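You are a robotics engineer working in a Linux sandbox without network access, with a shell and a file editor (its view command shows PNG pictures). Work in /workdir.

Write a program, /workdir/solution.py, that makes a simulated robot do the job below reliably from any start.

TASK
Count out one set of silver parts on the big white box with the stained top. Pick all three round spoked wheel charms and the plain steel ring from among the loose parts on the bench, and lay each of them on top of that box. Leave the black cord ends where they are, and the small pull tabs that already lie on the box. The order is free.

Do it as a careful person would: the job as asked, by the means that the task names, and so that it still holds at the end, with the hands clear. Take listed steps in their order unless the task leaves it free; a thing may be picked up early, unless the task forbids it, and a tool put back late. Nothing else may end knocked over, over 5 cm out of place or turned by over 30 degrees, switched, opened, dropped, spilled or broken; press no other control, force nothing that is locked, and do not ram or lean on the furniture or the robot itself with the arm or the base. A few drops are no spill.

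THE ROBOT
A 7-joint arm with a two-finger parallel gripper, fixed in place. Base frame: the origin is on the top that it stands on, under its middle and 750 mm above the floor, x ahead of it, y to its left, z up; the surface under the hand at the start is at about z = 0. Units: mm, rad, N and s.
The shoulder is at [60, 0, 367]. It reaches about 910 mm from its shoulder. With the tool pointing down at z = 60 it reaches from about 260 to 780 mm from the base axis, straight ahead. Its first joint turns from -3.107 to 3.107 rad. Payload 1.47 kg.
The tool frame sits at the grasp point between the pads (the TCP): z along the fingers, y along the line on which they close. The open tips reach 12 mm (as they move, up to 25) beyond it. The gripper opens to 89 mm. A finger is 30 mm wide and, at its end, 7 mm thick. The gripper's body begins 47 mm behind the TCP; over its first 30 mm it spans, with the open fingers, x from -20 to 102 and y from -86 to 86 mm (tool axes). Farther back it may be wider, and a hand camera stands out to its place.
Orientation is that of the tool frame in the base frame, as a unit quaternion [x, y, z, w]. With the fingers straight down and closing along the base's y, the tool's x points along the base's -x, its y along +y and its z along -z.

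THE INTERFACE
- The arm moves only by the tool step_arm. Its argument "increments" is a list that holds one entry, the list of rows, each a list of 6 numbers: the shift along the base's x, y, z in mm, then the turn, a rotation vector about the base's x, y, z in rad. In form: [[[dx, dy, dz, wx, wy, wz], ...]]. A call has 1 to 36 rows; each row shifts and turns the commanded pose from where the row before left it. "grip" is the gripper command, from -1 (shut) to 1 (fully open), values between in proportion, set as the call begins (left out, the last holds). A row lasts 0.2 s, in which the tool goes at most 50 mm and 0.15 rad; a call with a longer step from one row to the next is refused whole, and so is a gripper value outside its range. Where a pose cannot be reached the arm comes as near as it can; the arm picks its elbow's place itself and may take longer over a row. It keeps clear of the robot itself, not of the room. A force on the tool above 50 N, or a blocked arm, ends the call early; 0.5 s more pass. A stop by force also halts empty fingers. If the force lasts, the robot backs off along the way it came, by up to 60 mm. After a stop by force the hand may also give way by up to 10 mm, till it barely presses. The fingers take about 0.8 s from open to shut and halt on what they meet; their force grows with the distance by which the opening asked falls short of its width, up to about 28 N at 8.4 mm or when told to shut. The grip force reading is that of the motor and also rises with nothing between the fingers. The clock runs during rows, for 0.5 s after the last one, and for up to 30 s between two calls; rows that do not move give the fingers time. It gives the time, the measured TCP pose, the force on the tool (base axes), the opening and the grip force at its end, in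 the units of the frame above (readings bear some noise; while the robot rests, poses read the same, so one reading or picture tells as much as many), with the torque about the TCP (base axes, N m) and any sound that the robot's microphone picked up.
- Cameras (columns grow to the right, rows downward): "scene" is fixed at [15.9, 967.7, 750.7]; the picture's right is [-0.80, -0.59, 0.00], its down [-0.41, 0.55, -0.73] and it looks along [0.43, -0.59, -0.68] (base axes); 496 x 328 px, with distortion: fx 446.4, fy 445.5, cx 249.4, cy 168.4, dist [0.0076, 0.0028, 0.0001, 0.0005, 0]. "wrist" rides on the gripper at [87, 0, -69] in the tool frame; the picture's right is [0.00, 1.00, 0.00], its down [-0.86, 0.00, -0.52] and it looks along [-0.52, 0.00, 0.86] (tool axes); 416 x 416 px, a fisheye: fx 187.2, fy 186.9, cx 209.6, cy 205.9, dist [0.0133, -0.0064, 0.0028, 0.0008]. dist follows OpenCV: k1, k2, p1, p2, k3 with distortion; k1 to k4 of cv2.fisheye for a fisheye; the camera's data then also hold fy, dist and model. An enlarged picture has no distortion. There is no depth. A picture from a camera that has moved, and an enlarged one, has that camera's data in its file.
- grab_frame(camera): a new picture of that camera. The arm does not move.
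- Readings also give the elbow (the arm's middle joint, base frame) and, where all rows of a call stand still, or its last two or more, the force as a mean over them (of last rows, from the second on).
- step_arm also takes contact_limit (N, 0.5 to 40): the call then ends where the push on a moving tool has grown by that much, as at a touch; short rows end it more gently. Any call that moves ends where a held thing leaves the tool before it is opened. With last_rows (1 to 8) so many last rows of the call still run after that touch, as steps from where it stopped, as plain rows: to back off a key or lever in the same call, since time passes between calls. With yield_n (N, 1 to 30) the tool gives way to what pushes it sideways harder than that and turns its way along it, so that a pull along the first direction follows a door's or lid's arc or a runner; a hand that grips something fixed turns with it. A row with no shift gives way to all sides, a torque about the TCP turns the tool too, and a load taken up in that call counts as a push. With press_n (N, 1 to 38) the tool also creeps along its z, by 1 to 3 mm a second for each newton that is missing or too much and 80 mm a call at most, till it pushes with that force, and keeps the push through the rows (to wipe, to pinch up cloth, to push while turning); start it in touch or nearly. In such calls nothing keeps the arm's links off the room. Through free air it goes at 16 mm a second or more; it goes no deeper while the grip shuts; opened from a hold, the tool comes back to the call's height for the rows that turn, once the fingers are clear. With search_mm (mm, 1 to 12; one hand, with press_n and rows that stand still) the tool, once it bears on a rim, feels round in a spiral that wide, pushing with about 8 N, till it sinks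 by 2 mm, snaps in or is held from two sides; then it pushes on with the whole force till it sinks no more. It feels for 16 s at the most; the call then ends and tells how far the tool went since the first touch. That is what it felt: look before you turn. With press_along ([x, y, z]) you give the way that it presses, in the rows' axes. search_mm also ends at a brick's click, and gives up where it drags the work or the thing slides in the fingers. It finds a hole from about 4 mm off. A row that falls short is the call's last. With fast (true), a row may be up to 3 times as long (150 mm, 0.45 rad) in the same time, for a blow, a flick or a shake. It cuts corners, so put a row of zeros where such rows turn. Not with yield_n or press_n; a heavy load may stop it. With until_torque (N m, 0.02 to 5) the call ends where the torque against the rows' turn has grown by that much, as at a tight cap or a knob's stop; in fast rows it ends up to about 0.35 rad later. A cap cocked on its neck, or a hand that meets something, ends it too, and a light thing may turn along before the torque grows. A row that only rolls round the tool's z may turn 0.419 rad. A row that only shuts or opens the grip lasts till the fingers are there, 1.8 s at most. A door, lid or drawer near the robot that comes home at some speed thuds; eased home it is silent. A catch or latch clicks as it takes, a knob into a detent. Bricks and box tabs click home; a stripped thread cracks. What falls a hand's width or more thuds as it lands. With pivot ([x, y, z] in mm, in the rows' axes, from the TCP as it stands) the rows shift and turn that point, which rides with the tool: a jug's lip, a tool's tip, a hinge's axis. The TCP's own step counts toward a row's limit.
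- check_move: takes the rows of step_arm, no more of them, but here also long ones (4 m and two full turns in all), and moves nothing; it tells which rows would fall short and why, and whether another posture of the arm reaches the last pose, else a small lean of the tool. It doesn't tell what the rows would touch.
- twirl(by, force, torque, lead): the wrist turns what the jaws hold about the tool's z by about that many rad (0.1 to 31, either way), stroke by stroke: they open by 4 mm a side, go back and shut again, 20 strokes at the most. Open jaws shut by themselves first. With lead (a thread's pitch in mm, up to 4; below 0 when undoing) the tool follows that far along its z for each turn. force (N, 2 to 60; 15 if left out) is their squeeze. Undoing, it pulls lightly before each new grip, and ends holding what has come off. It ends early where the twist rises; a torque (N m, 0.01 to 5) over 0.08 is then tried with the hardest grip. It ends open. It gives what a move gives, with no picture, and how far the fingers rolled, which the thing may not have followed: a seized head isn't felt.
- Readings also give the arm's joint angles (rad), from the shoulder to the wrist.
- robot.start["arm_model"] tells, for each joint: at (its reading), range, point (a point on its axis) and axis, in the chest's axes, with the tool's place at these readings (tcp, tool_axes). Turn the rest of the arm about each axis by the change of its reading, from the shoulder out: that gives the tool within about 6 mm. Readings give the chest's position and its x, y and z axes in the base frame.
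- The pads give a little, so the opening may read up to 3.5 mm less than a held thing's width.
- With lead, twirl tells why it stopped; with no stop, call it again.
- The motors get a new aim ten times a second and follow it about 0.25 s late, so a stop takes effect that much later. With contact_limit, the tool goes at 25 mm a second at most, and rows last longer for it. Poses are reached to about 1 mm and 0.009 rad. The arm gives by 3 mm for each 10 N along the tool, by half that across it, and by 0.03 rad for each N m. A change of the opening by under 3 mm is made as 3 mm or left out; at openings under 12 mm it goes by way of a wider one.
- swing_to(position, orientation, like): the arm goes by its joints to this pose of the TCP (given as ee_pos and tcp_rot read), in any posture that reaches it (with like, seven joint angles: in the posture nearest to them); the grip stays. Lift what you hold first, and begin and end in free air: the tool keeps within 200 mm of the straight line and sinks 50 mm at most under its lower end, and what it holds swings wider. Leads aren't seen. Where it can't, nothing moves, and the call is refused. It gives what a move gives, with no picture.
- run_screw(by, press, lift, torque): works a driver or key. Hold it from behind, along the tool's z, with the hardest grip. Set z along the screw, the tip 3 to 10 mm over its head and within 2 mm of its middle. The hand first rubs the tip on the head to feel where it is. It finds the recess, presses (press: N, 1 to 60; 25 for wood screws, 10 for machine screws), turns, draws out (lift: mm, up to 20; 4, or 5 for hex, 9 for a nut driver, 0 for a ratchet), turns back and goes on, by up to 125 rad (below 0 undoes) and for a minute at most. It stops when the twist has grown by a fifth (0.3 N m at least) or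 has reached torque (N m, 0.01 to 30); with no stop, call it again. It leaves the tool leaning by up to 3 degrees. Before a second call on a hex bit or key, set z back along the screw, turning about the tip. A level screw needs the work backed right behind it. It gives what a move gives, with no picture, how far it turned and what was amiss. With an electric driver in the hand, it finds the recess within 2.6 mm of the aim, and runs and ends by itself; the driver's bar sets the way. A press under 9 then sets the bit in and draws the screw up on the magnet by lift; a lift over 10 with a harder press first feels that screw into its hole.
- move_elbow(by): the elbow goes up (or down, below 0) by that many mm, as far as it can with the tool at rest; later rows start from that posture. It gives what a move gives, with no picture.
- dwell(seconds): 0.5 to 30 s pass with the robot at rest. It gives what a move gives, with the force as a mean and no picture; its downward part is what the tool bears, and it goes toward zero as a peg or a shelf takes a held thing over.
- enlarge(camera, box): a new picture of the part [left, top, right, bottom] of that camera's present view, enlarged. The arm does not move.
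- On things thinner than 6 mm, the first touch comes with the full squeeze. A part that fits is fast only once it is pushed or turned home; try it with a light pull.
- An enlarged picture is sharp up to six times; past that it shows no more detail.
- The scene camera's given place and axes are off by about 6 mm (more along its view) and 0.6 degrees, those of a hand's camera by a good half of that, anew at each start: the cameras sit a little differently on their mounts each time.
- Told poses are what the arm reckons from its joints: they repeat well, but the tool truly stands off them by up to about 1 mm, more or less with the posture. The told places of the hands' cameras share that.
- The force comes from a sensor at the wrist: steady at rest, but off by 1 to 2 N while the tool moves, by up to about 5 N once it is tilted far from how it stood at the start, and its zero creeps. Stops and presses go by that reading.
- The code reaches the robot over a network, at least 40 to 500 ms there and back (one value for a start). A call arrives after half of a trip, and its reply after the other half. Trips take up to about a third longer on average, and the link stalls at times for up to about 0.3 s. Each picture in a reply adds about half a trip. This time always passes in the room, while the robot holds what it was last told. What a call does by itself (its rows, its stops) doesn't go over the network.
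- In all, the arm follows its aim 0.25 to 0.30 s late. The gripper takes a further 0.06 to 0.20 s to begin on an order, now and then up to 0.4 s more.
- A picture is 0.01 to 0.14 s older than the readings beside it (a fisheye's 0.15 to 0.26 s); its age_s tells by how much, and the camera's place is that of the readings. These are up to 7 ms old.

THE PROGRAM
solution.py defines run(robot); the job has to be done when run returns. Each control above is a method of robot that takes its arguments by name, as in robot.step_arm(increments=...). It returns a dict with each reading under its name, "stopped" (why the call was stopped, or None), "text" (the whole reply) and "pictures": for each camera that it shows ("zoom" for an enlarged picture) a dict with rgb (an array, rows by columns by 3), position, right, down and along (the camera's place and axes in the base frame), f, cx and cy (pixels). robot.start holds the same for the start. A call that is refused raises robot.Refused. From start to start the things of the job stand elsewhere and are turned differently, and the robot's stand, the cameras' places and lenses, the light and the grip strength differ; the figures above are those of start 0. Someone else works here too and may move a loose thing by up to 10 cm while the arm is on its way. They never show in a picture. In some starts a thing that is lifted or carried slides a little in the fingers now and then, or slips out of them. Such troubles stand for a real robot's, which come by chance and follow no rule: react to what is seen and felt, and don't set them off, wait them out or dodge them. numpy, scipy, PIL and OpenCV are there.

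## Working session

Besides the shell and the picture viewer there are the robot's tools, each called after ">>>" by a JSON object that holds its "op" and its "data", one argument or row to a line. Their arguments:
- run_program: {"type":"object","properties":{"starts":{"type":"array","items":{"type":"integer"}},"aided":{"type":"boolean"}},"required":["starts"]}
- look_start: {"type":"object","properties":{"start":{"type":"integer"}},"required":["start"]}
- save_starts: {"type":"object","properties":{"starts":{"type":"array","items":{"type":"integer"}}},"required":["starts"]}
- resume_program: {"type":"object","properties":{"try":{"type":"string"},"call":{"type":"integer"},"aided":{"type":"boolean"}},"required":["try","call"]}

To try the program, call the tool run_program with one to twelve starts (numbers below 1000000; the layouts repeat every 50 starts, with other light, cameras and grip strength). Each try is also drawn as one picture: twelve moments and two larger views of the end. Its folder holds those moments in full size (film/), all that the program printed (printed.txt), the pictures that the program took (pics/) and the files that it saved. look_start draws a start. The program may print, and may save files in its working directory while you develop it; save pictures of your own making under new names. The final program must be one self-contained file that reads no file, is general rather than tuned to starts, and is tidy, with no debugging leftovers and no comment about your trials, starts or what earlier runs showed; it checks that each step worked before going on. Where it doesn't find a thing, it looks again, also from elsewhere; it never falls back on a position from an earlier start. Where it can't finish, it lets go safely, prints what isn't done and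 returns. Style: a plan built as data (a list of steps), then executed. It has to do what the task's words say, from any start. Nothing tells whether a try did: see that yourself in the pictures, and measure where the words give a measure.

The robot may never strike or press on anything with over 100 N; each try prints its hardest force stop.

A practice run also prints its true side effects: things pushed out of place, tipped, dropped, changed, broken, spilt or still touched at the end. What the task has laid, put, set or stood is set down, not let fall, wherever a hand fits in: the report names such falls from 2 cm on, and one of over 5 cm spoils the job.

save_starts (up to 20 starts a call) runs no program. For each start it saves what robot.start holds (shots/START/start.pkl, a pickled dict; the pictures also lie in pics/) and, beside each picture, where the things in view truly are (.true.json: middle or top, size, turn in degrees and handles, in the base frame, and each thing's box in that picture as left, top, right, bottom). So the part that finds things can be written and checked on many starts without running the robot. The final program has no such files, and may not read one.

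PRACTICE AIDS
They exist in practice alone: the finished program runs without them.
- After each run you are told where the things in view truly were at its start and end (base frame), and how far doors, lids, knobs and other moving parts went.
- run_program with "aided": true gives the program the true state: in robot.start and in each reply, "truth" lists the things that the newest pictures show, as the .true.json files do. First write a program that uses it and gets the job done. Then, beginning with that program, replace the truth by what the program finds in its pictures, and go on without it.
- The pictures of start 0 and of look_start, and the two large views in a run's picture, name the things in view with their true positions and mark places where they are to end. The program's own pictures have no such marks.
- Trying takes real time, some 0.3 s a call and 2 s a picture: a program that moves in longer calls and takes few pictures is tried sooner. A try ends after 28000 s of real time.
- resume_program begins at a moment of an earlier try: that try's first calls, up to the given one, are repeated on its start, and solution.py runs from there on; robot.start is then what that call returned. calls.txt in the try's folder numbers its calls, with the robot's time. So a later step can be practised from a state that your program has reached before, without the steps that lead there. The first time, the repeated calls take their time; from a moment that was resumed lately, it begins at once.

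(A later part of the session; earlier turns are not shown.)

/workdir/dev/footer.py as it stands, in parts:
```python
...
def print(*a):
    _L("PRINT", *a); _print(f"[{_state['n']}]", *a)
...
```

>>> {"op": "run_program", "data": {
  "starts": [8000,8001,8002,8004,8005,8006,8007,8008,8009,8010,8012,8013]
}}

```text
start 8000: the program ran to its end; ended at 323 s after 159 calls; force stops 0; side effects: none; picture: runs/063_start8000/film.png
truly, at the start (base frame, mm): wheel charm middle [360.0, 240.0, 2.0], turned -52.0 degrees; white counting box top top [671.0, 652.0, 90.0], turned -93.0 degrees; wheel charm middle [305.0, 581.0, 2.0], turned 147.0 degrees; wheel charm middle [416.0, 304.0, 2.0], turned -37.0 degrees; steel ring middle [348.0, 578.0, 2.0], turned 59.0 degrees; cord end middle [380.0, 530.0, 5.0], turned -90.0 degrees; cord end middle [538.0, 371.0, 9.0], turned 84.0 degrees; cord end middle [545.0, 298.0, 9.0], turned 29.0 degrees; cord end middle [549.0, 312.0, 9.0], turned 11.0 degrees; cord end middle [545.0, 394.0, 9.0], turned 77.0 degrees; cord end middle [550.0, 363.0, 9.0], turned 72.0 degrees; cord end middle [543.0, 413.0, 9.0], turned 25.0 degrees; long zip puller middle [560.0, 342.0, 17.0], turned 2.0 degrees; zip pull tab middle [556.0, 382.0, 11.0], turned -162.0 degrees; zip pull tab middle [574.0, 365.0, 16.0], turned -25.0 degrees; cord end middle [560.0, 421.0, 9.0], turned -30.0 degrees
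truly, at the end (base frame, mm): wheel charm middle [628.0, 569.0, 92.0], turned -52.0 degrees; white counting box top top [671.0, 652.0, 90.0], turned -93.0 degrees; wheel charm middle [590.0, 621.0, 92.0], turned 148.0 degrees; wheel charm middle [604.0, 662.0, 92.0], turned -169.0 degrees; steel ring middle [584.0, 582.0, 92.0], turned 104.0 degrees; cord end middle [270.0, 400.0, 5.0], turned -50.0 degrees; cord end middle [545.0, 298.0, 9.0], turned 29.0 degrees; cord end middle [549.0, 312.0, 9.0], turned 11.0 degrees; cord end middle [538.0, 371.0, 9.0], turned 84.0 degrees; long zip puller middle [560.0, 342.0, 17.0], turned 2.0 degrees; cord end middle [569.0, 287.0, 9.0], turned 36.0 degrees; cord end middle [550.0, 363.0, 9.0], turned 72.0 degrees; cord end middle [575.0, 261.0, 9.0], turned -50.0 degrees; cord end middle [570.0, 317.0, 9.0], turned -89.0 degrees; cord end middle [574.0, 303.0, 9.0], turned 24.0 degrees; zip pull tab middle [585.0, 266.0, 14.0], turned 9.0 degrees
steel ring: 1 of 1 on the box
wheel charm: 3 of 3 on the box

start 8001: the program ran to its end; ended at 317 s after 185 calls; force stops 0; side effects: none; picture: runs/063_start8001/film.png
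truly, at the start (base frame, mm): wheel charm middle [336.0, 299.0, 2.0], turned -132.0 degrees; white counting box top top [671.0, 651.0, 90.0], turned -93.0 degrees; wheel charm middle [307.0, 633.0, 2.0], turned 21.0 degrees; wheel charm middle [452.0, 320.0, 2.0], turned -85.0 degrees; steel ring middle [318.0, 544.0, 2.0], turned 110.0 degrees; cord end middle [270.0, 400.0, 5.0], turned -50.0 degrees; cord end middle [380.0, 530.0, 5.0], turned -90.0 degrees; zip pull tab middle [641.0, 350.0, 16.0], turned 32.0 degrees; zip pull tab middle [643.0, 283.0, 15.0], turned 39.0 degrees; open parts carton middle [677.0, 367.0, 72.0], turned -90.0 degrees; teardrop zip puller middle [651.0, 376.0, 14.0], turned -12.0 degrees; zip pull tab middle [641.0, 532.0, 91.0], turned -20.0 degrees; cord end middle [654.0, 258.0, 9.0], turned -44.0 degrees; cord end middle [656.0, 432.0, 9.0], turned 36.0 degrees; cord end middle [667.0, 274.0, 9.0], turned 61.0 degrees; cord end middle [673.0, 390.0, 9.0], turned 63.0 degrees
truly, at the end (base frame, mm): wheel charm middle [633.0, 635.0, 92.0], turned -152.0 degrees; white counting box top top [671.0, 651.0, 90.0], turned -93.0 degrees; wheel charm middle [591.0, 615.0, 92.0], turned 17.0 degrees; wheel charm middle [598.0, 659.0, 92.0], turned 159.0 degrees; steel ring middle [584.0, 580.0, 92.0], turned 112.0 degrees; cord end middle [270.0, 400.0, 5.0], turned -50.0 degrees; long zip puller middle [560.0, 341.0, 17.0], turned 2.0 degrees; cord end middle [569.0, 287.0, 9.0], turned 36.0 degrees; cord end middle [570.0, 317.0, 9.0], turned -89.0 degrees; zip pull tab middle [556.0, 382.0, 11.0], turned -162.0 degrees; cord end middle [574.0, 303.0, 9.0], turned 24.0 degrees; cord end middle [566.0, 354.0, 9.0], turned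 -4.0 degrees; zip pull tab middle [582.0, 317.0, 15.0], turned -137.0 degrees; cord end middle [579.0, 279.0, 9.0], turned 44.0 degrees; zip pull tab middle [585.0, 266.0, 14.0], turned 9.0 degrees; zip pull tab middle [574.0, 365.0, 16.0], turned -25.0 degrees
lay wheel charm 3 of 3 on the box: stopped in row 6: the held thing left the tool; the commanded pose is now the measured one
steel ring: 1 of 1 on the box
wheel charm: 3 of 3 on the box

start 8002: the program ran to its end; ended at 341 s after 191 calls; force stops 0; side effects: none; picture: runs/063_start8002/film.png
truly, at the start (base frame, mm): wheel charm middle [274.0, 214.0, 2.0], turned -38.0 degrees; white counting box top top [723.0, 340.0, 90.0], turned -138.0 degrees; wheel charm middle [445.0, 584.0, 2.0], turned -76.0 degrees; wheel charm middle [456.0, 510.0, 2.0], turned -159.0 degrees; steel ring middle [555.0, 548.0, 2.0], turned -34.0 degrees; zip pull tab middle [617.0, 276.0, 91.0], turned -65.0 degrees; zip pull tab middle [488.0, 222.0, 16.0], turned 125.0 degrees; zip pull tab middle [505.0, 260.0, 14.0], turned 97.0 degrees; zip pull tab middle [452.0, 206.0, 16.0], turned -70.0 degrees; zip pull tab middle [451.0, 230.0, 11.0], turned 153.0 degrees; cord end middle [464.0, 262.0, 9.0], turned -20.0 degrees; cord end middle [481.0, 255.0, 9.0], turned -75.0 degrees; cord end middle [452.0, 246.0, 9.0], turned 32.0 degrees; teardrop zip puller middle [463.0, 207.0, 14.0], turned 167.0 degrees; cord end middle [490.0, 282.0, 9.0], turned -96.0 degrees; cord end middle [472.0, 236.0, 9.0], turned -30.0 degrees
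truly, at the end (base frame, mm): wheel charm middle [694.0, 320.0, 92.0], turned -61.0 degrees; white counting box top top [723.0, 340.0, 90.0], turned -138.0 degrees; wheel charm middle [655.0, 384.0, 92.0], turned -76.0 degrees; wheel charm middle [600.0, 335.0, 92.0], turned -159.0 degrees; steel ring middle [625.0, 364.0, 92.0], turned -44.0 degrees; open parts carton middle [526.0, 135.0, 72.0], turned -135.0 degrees; zip pull tab middle [414.0, 118.0, 16.0], turned -160.0 degrees; zip pull tab middle [423.0, 166.0, 15.0], turned 178.0 degrees; zip pull tab middle [441.0, 168.0, 16.0], turned -35.0 degrees; zip pull tab middle [426.0, 118.0, 15.0], turned 119.0 degrees; zip pull tab middle [389.0, 128.0, 14.0], turned -36.0 degrees; long zip puller middle [425.0, 199.0, 17.0], turned -43.0 degrees; long zip puller middle [461.0, 173.0, 18.0], turned -20.0 degrees; zip pull tab middle [441.0, 155.0, 13.0], turned -17.0 degrees; teardrop zip puller middle [442.0, 144.0, 12.0], turned 35.0 degrees; zip pull tab middle [414.0, 199.0, 14.0], turned 19.0 degrees
steel ring: 1 of 1 on the box
wheel charm: 3 of 3 on the box

start 8004: the program ran to its end; ended at 324 s after 176 calls; force stops 0; side effects: none; picture: runs/063_start8004/film.png
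truly, at the start (base frame, mm): wheel charm middle [447.0, 404.0, 2.0], turned -164.0 degrees; white counting box top top [671.0, 651.0, 90.0], turned -93.0 degrees; wheel charm middle [346.0, 455.0, 2.0], turned 33.0 degrees; wheel charm middle [421.0, 269.0, 2.0], turned -126.0 degrees; steel ring middle [332.0, 357.0, 2.0], turned 35.0 degrees; small glue bottle middle [590.0, 113.0, 9.0], turned -109.0 degrees; blue tissue pack middle [714.0, 120.0, 23.0]; zip pull tab middle [643.0, 283.0, 15.0], turned 39.0 degrees; cord end middle [671.0, 256.0, 9.0], turned 73.0 degrees; cord end middle [667.0, 274.0, 9.0], turned 61.0 degrees; zip pull tab middle [630.0, 312.0, 10.0], turned -1.0 degrees; zip pull tab middle [684.0, 273.0, 14.0], turned -130.0 degrees; long zip puller middle [604.0, 348.0, 18.0], turned 25.0 degrees; zip pull tab middle [670.0, 310.0, 14.0], turned -106.0 degrees; zip pull tab middle [708.0, 276.0, 14.0], turned -105.0 degrees; cord end middle [660.0, 316.0, 9.0], turned 32.0 degrees
truly, at the end (base frame, mm): wheel charm middle [595.0, 656.0, 92.0], turned 107.0 degrees; white counting box top top [671.0, 651.0, 90.0], turned -93.0 degrees; wheel charm middle [590.0, 615.0, 92.0], turned 34.0 degrees; wheel charm middle [628.0, 568.0, 92.0], turned -105.0 degrees; steel ring middle [583.0, 579.0, 92.0], turned 36.0 degrees; cord end middle [270.0, 400.0, 5.0], turned -50.0 degrees; long zip puller middle [560.0, 341.0, 17.0], turned 2.0 degrees; cord end middle [569.0, 287.0, 9.0], turned 36.0 degrees; cord end middle [575.0, 261.0, 9.0], turned -50.0 degrees; cord end middle [570.0, 317.0, 9.0], turned -89.0 degrees; cord end middle [574.0, 303.0, 9.0], turned 24.0 degrees; zip pull tab middle [585.0, 266.0, 14.0], turned 9.0 degrees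; cord end middle [579.0, 279.0, 9.0], turned 44.0 degrees; zip pull tab middle [582.0, 317.0, 15.0], turned -137.0 degrees; zip pull tab middle [556.0, 382.0, 11.0], turned -162.0 degrees; cord end middle [566.0, 354.0, 9.0], turned -4.0 degrees
steel ring: 1 of 1 on the box
wheel charm: 3 of 3 on the box

start 8005: the program ran to its end; ended at 306 s after 158 calls; force stops 0; side effects: none; picture: runs/063_start8005/film.png
truly, at the start (base frame, mm): wheel charm middle [360.0, 439.0, 2.0], turned 39.0 degrees; white counting box top top [723.0, 340.0, 90.0], turned -138.0 degrees; wheel charm middle [559.0, 504.0, 2.0], turned 96.0 degrees; wheel charm middle [230.0, 347.0, 2.0], turned -7.0 degrees; steel ring middle [313.0, 404.0, 2.0], turned 169.0 degrees; zip pull tab middle [617.0, 276.0, 91.0], turned -65.0 degrees; open parts carton middle [526.0, 135.0, 72.0], turned -135.0 degrees; zip pull tab middle [488.0, 222.0, 16.0], turned 125.0 degrees; long zip puller middle [461.0, 173.0, 18.0], turned -20.0 degrees; teardrop zip puller middle [490.0, 216.0, 14.0], turned 151.0 degrees; zip pull tab middle [452.0, 206.0, 16.0], turned -70.0 degrees; zip pull tab middle [677.0, 253.0, 91.0], turned 16.0 degrees; teardrop zip puller middle [463.0, 207.0, 14.0], turned 167.0 degrees; zip pull tab middle [499.0, 182.0, 14.0], turned -93.0 degrees; long zip puller middle [474.0, 180.0, 14.0], turned -107.0 degrees; zip pull tab middle [519.0, 190.0, 13.0], turned 129.0 degrees
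truly, at the end (base frame, mm): wheel charm middle [615.0, 350.0, 92.0], turned 38.0 degrees; white counting box top top [723.0, 340.0, 90.0], turned -138.0 degrees; wheel charm middle [656.0, 387.0, 92.0], turned 97.0 degrees; wheel charm middle [695.0, 322.0, 92.0], turned -23.0 degrees; steel ring middle [584.0, 330.0, 92.0], turned 169.0 degrees; open parts carton middle [526.0, 135.0, 72.0], turned -135.0 degrees; zip pull tab middle [414.0, 118.0, 16.0], turned -160.0 degrees; zip pull tab middle [423.0, 166.0, 15.0], turned 178.0 degrees; zip pull tab middle [441.0, 168.0, 16.0], turned -35.0 degrees; zip pull tab middle [426.0, 118.0, 15.0], turned 119.0 degrees; zip pull tab middle [389.0, 128.0, 14.0], turned -36.0 degrees; long zip puller middle [425.0, 199.0, 17.0], turned -43.0 degrees; long zip puller middle [461.0, 173.0, 18.0], turned -20.0 degrees; zip pull tab middle [441.0, 155.0, 13.0], turned -17.0 degrees; teardrop zip puller middle [442.0, 144.0, 12.0], turned 35.0 degrees; zip pull tab middle [414.0, 199.0, 14.0], turned 19.0 degrees
steel ring: 1 of 1 on the box
wheel charm: 3 of 3 on the box

start 8006: the program ran to its end; ended at 382 s after 206 calls; force stops 0; side effects: none; picture: runs/063_start8006/film.png
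truly, at the start (base frame, mm): wheel charm middle [420.0, 511.0, 2.0], turned 11.0 degrees; white counting box top top [671.0, 651.0, 90.0], turned -93.0 degrees; wheel charm middle [412.0, 247.0, 2.0], turned -168.0 degrees; wheel charm middle [323.0, 367.0, 2.0], turned -32.0 degrees; steel ring middle [302.0, 608.0, 2.0], turned 96.0 degrees; small glue bottle middle [590.0, 113.0, 9.0], turned -109.0 degrees; blue tissue pack middle [714.0, 120.0, 23.0]; long zip puller middle [560.0, 341.0, 17.0], turned 2.0 degrees; zip pull tab middle [684.0, 273.0, 14.0], turned -130.0 degrees; long zip puller middle [604.0, 348.0, 18.0], turned 25.0 degrees; zip pull tab middle [574.0, 365.0, 16.0], turned -25.0 degrees; zip pull tab middle [708.0, 276.0, 14.0], turned -105.0 degrees; open parts carton middle [677.0, 367.0, 72.0], turned -90.0 degrees; zip pull tab middle [699.0, 299.0, 14.0], turned -176.0 degrees; zip pull tab middle [682.0, 330.0, 15.0], turned 33.0 degrees
truly, at the end (base frame, mm): wheel charm middle [591.0, 627.0, 92.0], turned -109.0 degrees; white counting box top top [671.0, 651.0, 90.0], turned -93.0 degrees; wheel charm middle [632.0, 636.0, 92.0], turned -168.0 degrees; wheel charm middle [622.0, 568.0, 92.0], turned -45.0 degrees; steel ring middle [584.0, 582.0, 92.0], turned 25.0 degrees; cord end middle [270.0, 400.0, 5.0], turned -50.0 degrees; long zip puller middle [560.0, 341.0, 17.0], turned 2.0 degrees; cord end middle [569.0, 287.0, 9.0], turned 36.0 degrees; cord end middle [570.0, 317.0, 9.0], turned -89.0 degrees; zip pull tab middle [556.0, 382.0, 11.0], turned -162.0 degrees; cord end middle [574.0, 303.0, 9.0], turned 24.0 degrees; cord end middle [566.0, 354.0, 9.0], turned -4.0 degrees; zip pull tab middle [582.0, 317.0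, 15.0], turned -137.0 degrees; cord end middle [579.0, 279.0, 9.0], turned 44.0 degrees; zip pull tab middle [585.0, 266.0, 14.0], turned 9.0 degrees; zip pull tab middle [574.0, 365.0, 16.0], turned -25.0 degrees
lay steel ring 1 of 1 on the box: stopped in row 5: the held thing left the tool; the commanded pose is now the measured one
steel ring: 1 of 1 on the box
wheel charm: 3 of 3 on the box

start 8007: the program ran to its end; ended at 290 s after 166 calls; force stops 0; side effects: none; picture: runs/063_start8007/film.png
truly, at the start (base frame, mm): wheel charm middle [397.0, 272.0, 2.0], turned 107.0 degrees; white counting box top top [671.0, 651.0, 90.0], turned -93.0 degrees; wheel charm middle [304.0, 545.0, 2.0], turned 26.0 degrees; wheel charm middle [407.0, 356.0, 2.0], turned 51.0 degrees; steel ring middle [441.0, 577.0, 2.0], turned 16.0 degrees; small glue bottle middle [590.0, 113.0, 9.0], turned -109.0 degrees; zip pull tab middle [585.0, 266.0, 14.0], turned 9.0 degrees; zip pull tab middle [609.0, 276.0, 16.0], turned -115.0 degrees; zip pull tab middle [618.0, 285.0, 15.0], turned 164.0 degrees; long zip puller middle [560.0, 341.0, 17.0], turned 2.0 degrees; zip pull tab middle [643.0, 283.0, 15.0], turned 39.0 degrees; zip pull tab middle [593.0, 331.0, 16.0], turned 10.0 degrees; zip pull tab middle [602.0, 322.0, 13.0], turned 28.0 degrees; teardrop zip puller middle [611.0, 314.0, 12.0], turned 80.0 degrees; cord end middle [654.0, 258.0, 9.0], turned -44.0 degrees; zip pull tab middle [630.0, 312.0, 10.0], turned -1.0 degrees
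truly, at the end (base frame, mm): wheel charm middle [637.0, 593.0, 92.0], turned 90.0 degrees; white counting box top top [671.0, 651.0, 90.0], turned -93.0 degrees; wheel charm middle [588.0, 601.0, 92.0], turned 25.0 degrees; wheel charm middle [592.0, 646.0, 92.0], turned 51.0 degrees; steel ring middle [583.0, 564.0, 92.0], turned 17.0 degrees; cord end middle [270.0, 400.0, 5.0], turned -50.0 degrees; cord end middle [538.0, 371.0, 9.0], turned 84.0 degrees; long zip puller middle [560.0, 341.0, 17.0], turned 2.0 degrees; cord end middle [569.0, 287.0, 9.0], turned 36.0 degrees; cord end middle [575.0, 261.0, 9.0], turned -50.0 degrees; cord end middle [570.0, 317.0, 9.0], turned -89.0 degrees; cord end middle [574.0, 303.0, 9.0], turned 24.0 degrees; zip pull tab middle [585.0, 266.0, 14.0], turned 9.0 degrees; cord end middle [579.0, 279.0, 9.0], turned 44.0 degrees; zip pull tab middle [582.0, 317.0, 15.0], turned -137.0 degrees; zip pull tab middle [556.0, 382.0, 11.0], turned -162.0 degrees
steel ring: 1 of 1 on the box
wheel charm: 3 of 3 on the box

start 8008: the program ran to its end; ended at 330 s after 180 calls; force stops 0; side effects: none; picture: runs/063_start8008/film.png
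truly, at the start (base frame, mm): wheel charm middle [300.0, 273.0, 2.0], turned 97.0 degrees; white counting box top top [723.0, 340.0, 90.0], turned -138.0 degrees; wheel charm middle [477.0, 482.0, 2.0], turned -166.0 degrees; wheel charm middle [342.0, 471.0, 2.0], turned -167.0 degrees; steel ring middle [254.0, 289.0, 2.0], turned 27.0 degrees; open parts carton middle [526.0, 135.0, 72.0], turned -135.0 degrees; zip pull tab middle [465.0, 63.0, 14.0], turned -175.0 degrees; zip pull tab middle [484.0, 49.0, 14.0], turned -150.0 degrees; zip pull tab middle [494.0, 71.0, 14.0], turned 139.0 degrees; zip pull tab middle [507.0, 52.0, 14.0], turned 52.0 degrees; zip pull tab middle [457.0, 97.0, 14.0], turned -50.0 degrees; zip pull tab middle [443.0, 99.0, 15.0], turned -6.0 degrees; cord end middle [468.0, 37.0, 9.0], turned -9.0 degrees; zip pull tab middle [481.0, 100.0, 14.0], turned -151.0 degrees; cord end middle [444.0, 60.0, 9.0], turned 28.0 degrees; cord end middle [472.0, 24.0, 9.0], turned -18.0 degrees
truly, at the end (base frame, mm): wheel charm middle [686.0, 329.0, 92.0], turned 65.0 degrees; white counting box top top [723.0, 340.0, 90.0], turned -138.0 degrees; wheel charm middle [612.0, 352.0, 92.0], turned -166.0 degrees; wheel charm middle [646.0, 381.0, 92.0], turned -167.0 degrees; steel ring middle [583.0, 332.0, 92.0], turned 57.0 degrees; open parts carton middle [526.0, 135.0, 72.0], turned -135.0 degrees; zip pull tab middle [414.0, 118.0, 16.0], turned -160.0 degrees; zip pull tab middle [423.0, 166.0, 15.0], turned 178.0 degrees; zip pull tab middle [441.0, 168.0, 16.0], turned -35.0 degrees; zip pull tab middle [426.0, 118.0, 15.0], turned 119.0 degrees; zip pull tab middle [389.0, 128.0, 14.0], turned -36.0 degrees; long zip puller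 middle [425.0, 199.0, 17.0], turned -43.0 degrees; long zip puller middle [461.0, 173.0, 18.0], turned -20.0 degrees; zip pull tab middle [441.0, 155.0, 13.0], turned -17.0 degrees; teardrop zip puller middle [442.0, 144.0, 12.0], turned 35.0 degrees; zip pull tab middle [414.0, 199.0, 14.0], turned 19.0 degrees
steel ring: 1 of 1 on the box
wheel charm: 3 of 3 on the box

start 8009: the program ran to its end; ended at 266 s after 154 calls; force stops 0; side effects: none; picture: runs/063_start8009/film.png
truly, at the start (base frame, mm): wheel charm middle [445.0, 545.0, 2.0], turned -92.0 degrees; white counting box top top [671.0, 651.0, 90.0], turned -93.0 degrees; wheel charm middle [394.0, 241.0, 2.0], turned -80.0 degrees; wheel charm middle [418.0, 318.0, 2.0], turned -133.0 degrees; steel ring middle [329.0, 286.0, 2.0], turned 88.0 degrees; cord end middle [270.0, 400.0, 5.0], turned -50.0 degrees; cord end middle [380.0, 530.0, 5.0], turned -90.0 degrees; zip pull tab middle [609.0, 276.0, 16.0], turned -115.0 degrees; teardrop zip puller middle [611.0, 314.0, 12.0], turned 80.0 degrees; zip pull tab middle [618.0, 285.0, 15.0], turned 164.0 degrees; zip pull tab middle [630.0, 312.0, 10.0], turned -1.0 degrees; zip pull tab middle [643.0, 283.0, 15.0], turned 39.0 degrees; open parts carton middle [677.0, 367.0, 72.0], turned -90.0 degrees; zip pull tab middle [641.0, 532.0, 91.0], turned -20.0 degrees; small glue bottle middle [590.0, 113.0, 9.0], turned -109.0 degrees; cord end middle [671.0, 256.0, 9.0], turned 73.0 degrees
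truly, at the end (base frame, mm): wheel charm middle [590.0, 617.0, 92.0], turned 158.0 degrees; white counting box top top [671.0, 651.0, 90.0], turned -93.0 degrees; wheel charm middle [628.0, 569.0, 92.0], turned -68.0 degrees; wheel charm middle [592.0, 660.0, 92.0], turned 107.0 degrees; steel ring middle [584.0, 579.0, 92.0], turned 86.0 degrees; cord end middle [270.0, 400.0, 5.0], turned -50.0 degrees; long zip puller middle [560.0, 341.0, 17.0], turned 2.0 degrees; cord end middle [569.0, 287.0, 9.0], turned 36.0 degrees; cord end middle [550.0, 363.0, 9.0], turned 72.0 degrees; cord end middle [575.0, 261.0, 9.0], turned -50.0 degrees; cord end middle [570.0, 317.0, 9.0], turned -89.0 degrees; cord end middle [574.0, 303.0, 9.0], turned 24.0 degrees; zip pull tab middle [585.0, 266.0, 14.0], turned 9.0 degrees; cord end middle [579.0, 279.0, 9.0], turned 44.0 degrees; zip pull tab middle [582.0, 317.0, 15.0], turned -137.0 degrees; cord end middle [545.0, 393.0, 9.0], turned 77.0 degrees
steel ring: 1 of 1 on the box
wheel charm: 3 of 3 on the box

start 8010: the program ran to its end; ended at 274 s after 154 calls; force stops 0; side effects: none; picture: runs/063_start8010/film.png
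truly, at the start (base frame, mm): wheel charm middle [315.0, 262.0, 2.0], turned -3.0 degrees; white counting box top top [671.0, 651.0, 90.0], turned -93.0 degrees; wheel charm middle [315.0, 560.0, 2.0], turned -114.0 degrees; wheel charm middle [434.0, 270.0, 2.0], turned 153.0 degrees; steel ring middle [432.0, 555.0, 2.0], turned -99.0 degrees; cord end middle [270.0, 400.0, 5.0], turned -50.0 degrees; zip pull tab middle [593.0, 331.0, 16.0], turned 10.0 degrees; cord end middle [380.0, 530.0, 5.0], turned -90.0 degrees; cord end middle [595.0, 354.0, 9.0], turned 41.0 degrees; long zip puller middle [604.0, 348.0, 18.0], turned 25.0 degrees; zip pull tab middle [609.0, 276.0, 16.0], turned -115.0 degrees; long zip puller middle [608.0, 363.0, 14.0], turned -62.0 degrees; teardrop zip puller middle [611.0, 314.0, 12.0], turned 80.0 degrees; zip pull tab middle [618.0, 285.0, 15.0], turned 164.0 degrees; zip pull tab middle [628.0, 334.0, 15.0], turned -33.0 degrees; zip pull tab middle [624.0, 382.0, 14.0], turned -48.0 degrees
truly, at the end (base frame, mm): wheel charm middle [640.0, 593.0, 92.0], turned -2.0 degrees; white counting box top top [671.0, 651.0, 90.0], turned -93.0 degrees; wheel charm middle [590.0, 598.0, 92.0], turned -114.0 degrees; wheel charm middle [594.0, 641.0, 92.0], turned 50.0 degrees; steel ring middle [583.0, 565.0, 92.0], turned -99.0 degrees; cord end middle [270.0, 400.0, 5.0], turned -50.0 degrees; long zip puller middle [560.0, 341.0, 17.0], turned 2.0 degrees; cord end middle [569.0, 287.0, 9.0], turned 36.0 degrees; cord end middle [575.0, 261.0, 9.0], turned -50.0 degrees; cord end middle [570.0, 317.0, 9.0], turned -89.0 degrees; cord end middle [574.0, 303.0, 9.0], turned 24.0 degrees; zip pull tab middle [585.0, 266.0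, 14.0], turned 9.0 degrees; cord end middle [579.0, 279.0, 9.0], turned 44.0 degrees; zip pull tab middle [582.0, 317.0, 15.0], turned -137.0 degrees; zip pull tab middle [556.0, 382.0, 11.0], turned -162.0 degrees; cord end middle [566.0, 354.0, 9.0], turned -4.0 degrees
steel ring: 1 of 1 on the box
wheel charm: 3 of 3 on the box

start 8012: the program ran to its end; ended at 359 s after 188 calls; force stops 0; side effects: none; picture: runs/063_start8012/film.png
truly, at the start (base frame, mm): wheel charm middle [368.0, 431.0, 2.0], turned -86.0 degrees; white counting box top top [723.0, 340.0, 90.0], turned -138.0 degrees; wheel charm middle [314.0, 262.0, 2.0], turned 120.0 degrees; wheel charm middle [345.0, 379.0, 2.0], turned 67.0 degrees; steel ring middle [441.0, 549.0, 2.0], turned -43.0 degrees; cord end middle [262.0, 446.0, 5.0], turned -95.0 degrees; cord end middle [431.0, 460.0, 5.0], turned -135.0 degrees; long zip puller middle [425.0, 199.0, 17.0], turned -43.0 degrees; cord end middle [385.0, 166.0, 9.0], turned 7.0 degrees; cord end middle [393.0, 154.0, 9.0], turned -9.0 degrees; zip pull tab middle [441.0, 168.0, 16.0], turned -35.0 degrees; cord end middle [395.0, 142.0, 9.0], turned -1.0 degrees; zip pull tab middle [389.0, 128.0, 14.0], turned -36.0 degrees; long zip puller middle [461.0, 173.0, 18.0], turned -20.0 degrees; cord end middle [410.0, 129.0, 9.0], turned -80.0 degrees; cord end middle [420.0, 133.0, 9.0], turned -82.0 degrees
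truly, at the end (base frame, mm): wheel charm middle [656.0, 385.0, 92.0], turned -86.0 degrees; white counting box top top [723.0, 340.0, 90.0], turned -138.0 degrees; wheel charm middle [639.0, 308.0, 92.0], turned 63.0 degrees; wheel charm middle [588.0, 325.0, 92.0], turned 68.0 degrees; steel ring middle [616.0, 356.0, 92.0], turned -49.0 degrees; open parts carton middle [526.0, 135.0, 72.0], turned -135.0 degrees; long zip puller middle [425.0, 199.0, 17.0], turned -43.0 degrees; zip pull tab middle [423.0, 166.0, 15.0], turned 178.0 degrees; zip pull tab middle [441.0, 168.0, 16.0], turned -35.0 degrees; zip pull tab middle [414.0, 199.0, 14.0], turned 19.0 degrees; zip pull tab middle [414.0, 118.0, 16.0], turned -160.0 degrees; zip pull tab middle [389.0, 128.0, 14.0], turned -36.0 degrees; long zip puller middle [461.0, 173.0, 18.0], turned -20.0 degrees; zip pull tab middle [441.0, 155.0, 13.0], turned -17.0 degrees; zip pull tab middle [452.0, 206.0, 16.0], turned -70.0 degrees; cord end middle [397.0, 186.0, 9.0], turned -34.0 degrees
lay steel ring 1 of 1 on the box: stopped in row 7: the held thing left the tool; the commanded pose is now the measured one
steel ring: 1 of 1 on the box
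wheel charm: 3 of 3 on the box

start 8013: the program ran to its end; ended at 323 s after 169 calls; force stops 0; side effects: none; picture: runs/063_start8013/film.png
truly, at the start (base frame, mm): wheel charm middle [372.0, 443.0, 2.0], turned -37.0 degrees; white counting box top top [723.0, 340.0, 90.0], turned -138.0 degrees; wheel charm middle [377.0, 387.0, 2.0], turned 3.0 degrees; wheel charm middle [438.0, 516.0, 2.0], turned 117.0 degrees; steel ring middle [312.0, 240.0, 2.0], turned -136.0 degrees; cord end middle [262.0, 446.0, 5.0], turned -95.0 degrees; cord end middle [431.0, 460.0, 5.0], turned -135.0 degrees
truly, at the end (base frame, mm): wheel charm middle [643.0, 376.0, 92.0], turned -69.0 degrees; white counting box top top [723.0, 340.0, 90.0], turned -138.0 degrees; wheel charm middle [691.0, 324.0, 92.0], turned -58.0 degrees; wheel charm middle [613.0, 349.0, 92.0], turned 103.0 degrees; steel ring middle [583.0, 329.0, 92.0], turned -141.0 degrees; open parts carton middle [526.0, 135.0, 72.0], turned -135.0 degrees; zip pull tab middle [414.0, 118.0, 16.0], turned -160.0 degrees; zip pull tab middle [423.0, 166.0, 15.0], turned 178.0 degrees; zip pull tab middle [441.0, 168.0, 16.0], turned -35.0 degrees; zip pull tab middle [426.0, 118.0, 15.0], turned 119.0 degrees; zip pull tab middle [389.0, 128.0, 14.0], turned -36.0 degrees; long zip puller middle [425.0, 199.0, 17.0], turned -43.0 degrees; long zip puller middle [461.0, 173.0, 18.0], turned -20.0 degrees; zip pull tab middle [441.0, 155.0, 13.0], turned -17.0 degrees; teardrop zip puller middle [442.0, 144.0, 12.0], turned 35.0 degrees; zip pull tab middle [414.0, 199.0, 14.0], turned 19.0 degrees
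steel ring: 1 of 1 on the box
wheel charm: 3 of 3 on the box
```

```bash
cd /workdir; python3 - <<'E'
import numpy as np
A=((671,651),-93);B=((723,340),-138)
ends={8000:(A,[(628,569),(590,621),(604,662),(584,582)]),8001:(A,[(633,635),(591,615),(598,659),(584,580)]),
8002:(B,[(694,320),(655,384),(600,335),(625,364)]),8004:(A,[(595,656),(590,615),(628,568),(583,579)]),
8005:(B,[(615,350),(656,387),(695,322),(584,330)]),8006:(A,[(591,627),(632,636),(622,568),(584,582)]),
8007:(A,[(637,593),(588,601),(592,646),(583,564)]),8008:(B,[(686,329),(612,352),(646,381),(583,332)]),
8009:(A,[(590,617),(628,569),(592,660),(584,579)]),8010:(A,[(640,593),(590,598),(594,641),(583,565)]),
8012:(B,[(656,385),(639,308),(588,325),(616,356)]),8013:(B,[(643,376),(691,324),(613,349),(583,329)])}
r=np.array([16.5]*3+[12.5])
for s,((c,t),p) in ends.items():
    t=np.radians(t);R=np.array([[np.cos(t),-np.sin(t)],[np.sin(t),np.cos(t)]]);p=np.array(p,float)
    edge=(np.array([150,120])-abs((p-c)@R)).min(1)-r
    d=np.linalg.norm(p[:,None]-p,axis=-1)-r-r[:,None]+np.eye(4)*999
    print(s,'least rim-to-edge',edge.min().round(1),'least rim-to-rim',d.min().round(1))
E
md5sum solution.py runs/063_start8013/solution.py; grep -nE "open\(['\"]|pickle|truth|import (os|time)" solution.py
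```

```text
8000 least rim-to-edge 24.2 least rim-to-rim 10.3
8001 least rim-to-edge 24.3 least rim-to-rim 6.7
8002 least rim-to-edge 24.1 least rim-to-rim 7.1
8004 least rim-to-edge 23.4 least rim-to-rim 7.7
8005 least rim-to-edge 21.9 least rim-to-rim 7.9
8006 least rim-to-edge 24.2 least rim-to-rim 9.0
8007 least rim-to-edge 23.2 least rim-to-rim 8.3
8008 least rim-to-edge 19.8 least rim-to-rim 6.2
8009 least rim-to-edge 24.1 least rim-to-rim 9.5
8010 least rim-to-edge 24.1 least rim-to-rim 4.7
8012 least rim-to-edge 23.1 least rim-to-rim 12.8
8013 least rim-to-edge 22.0 least rim-to-rim 7.1
a9b24a1651f2e14981d1a344022c46e1  solution.py
a9b24a1651f2e14981d1a344022c46e1  runs/063_start8013/solution.py
```

View /workdir/runs/063_start8006/film.png

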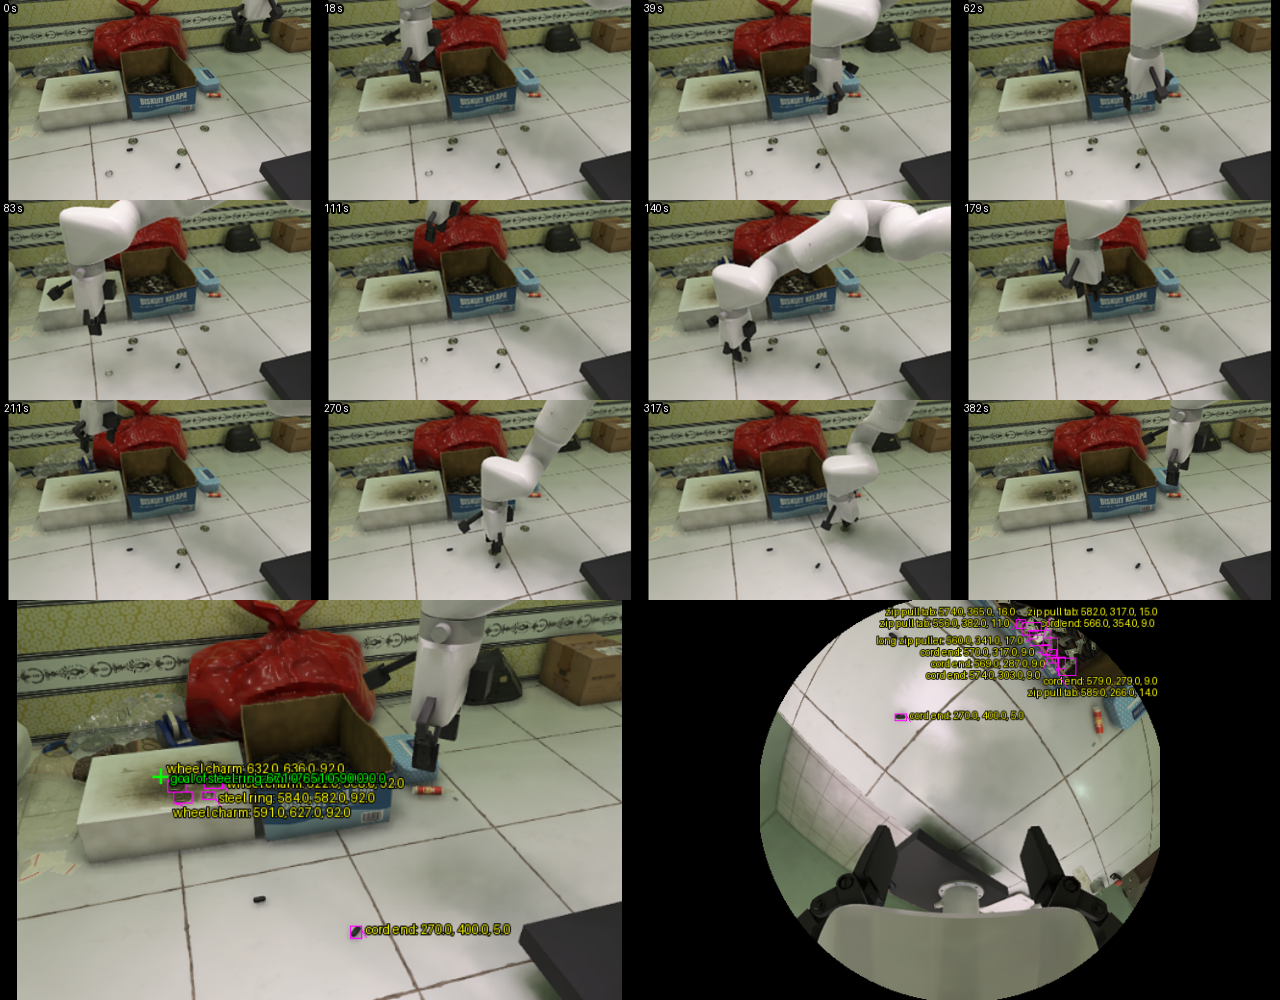

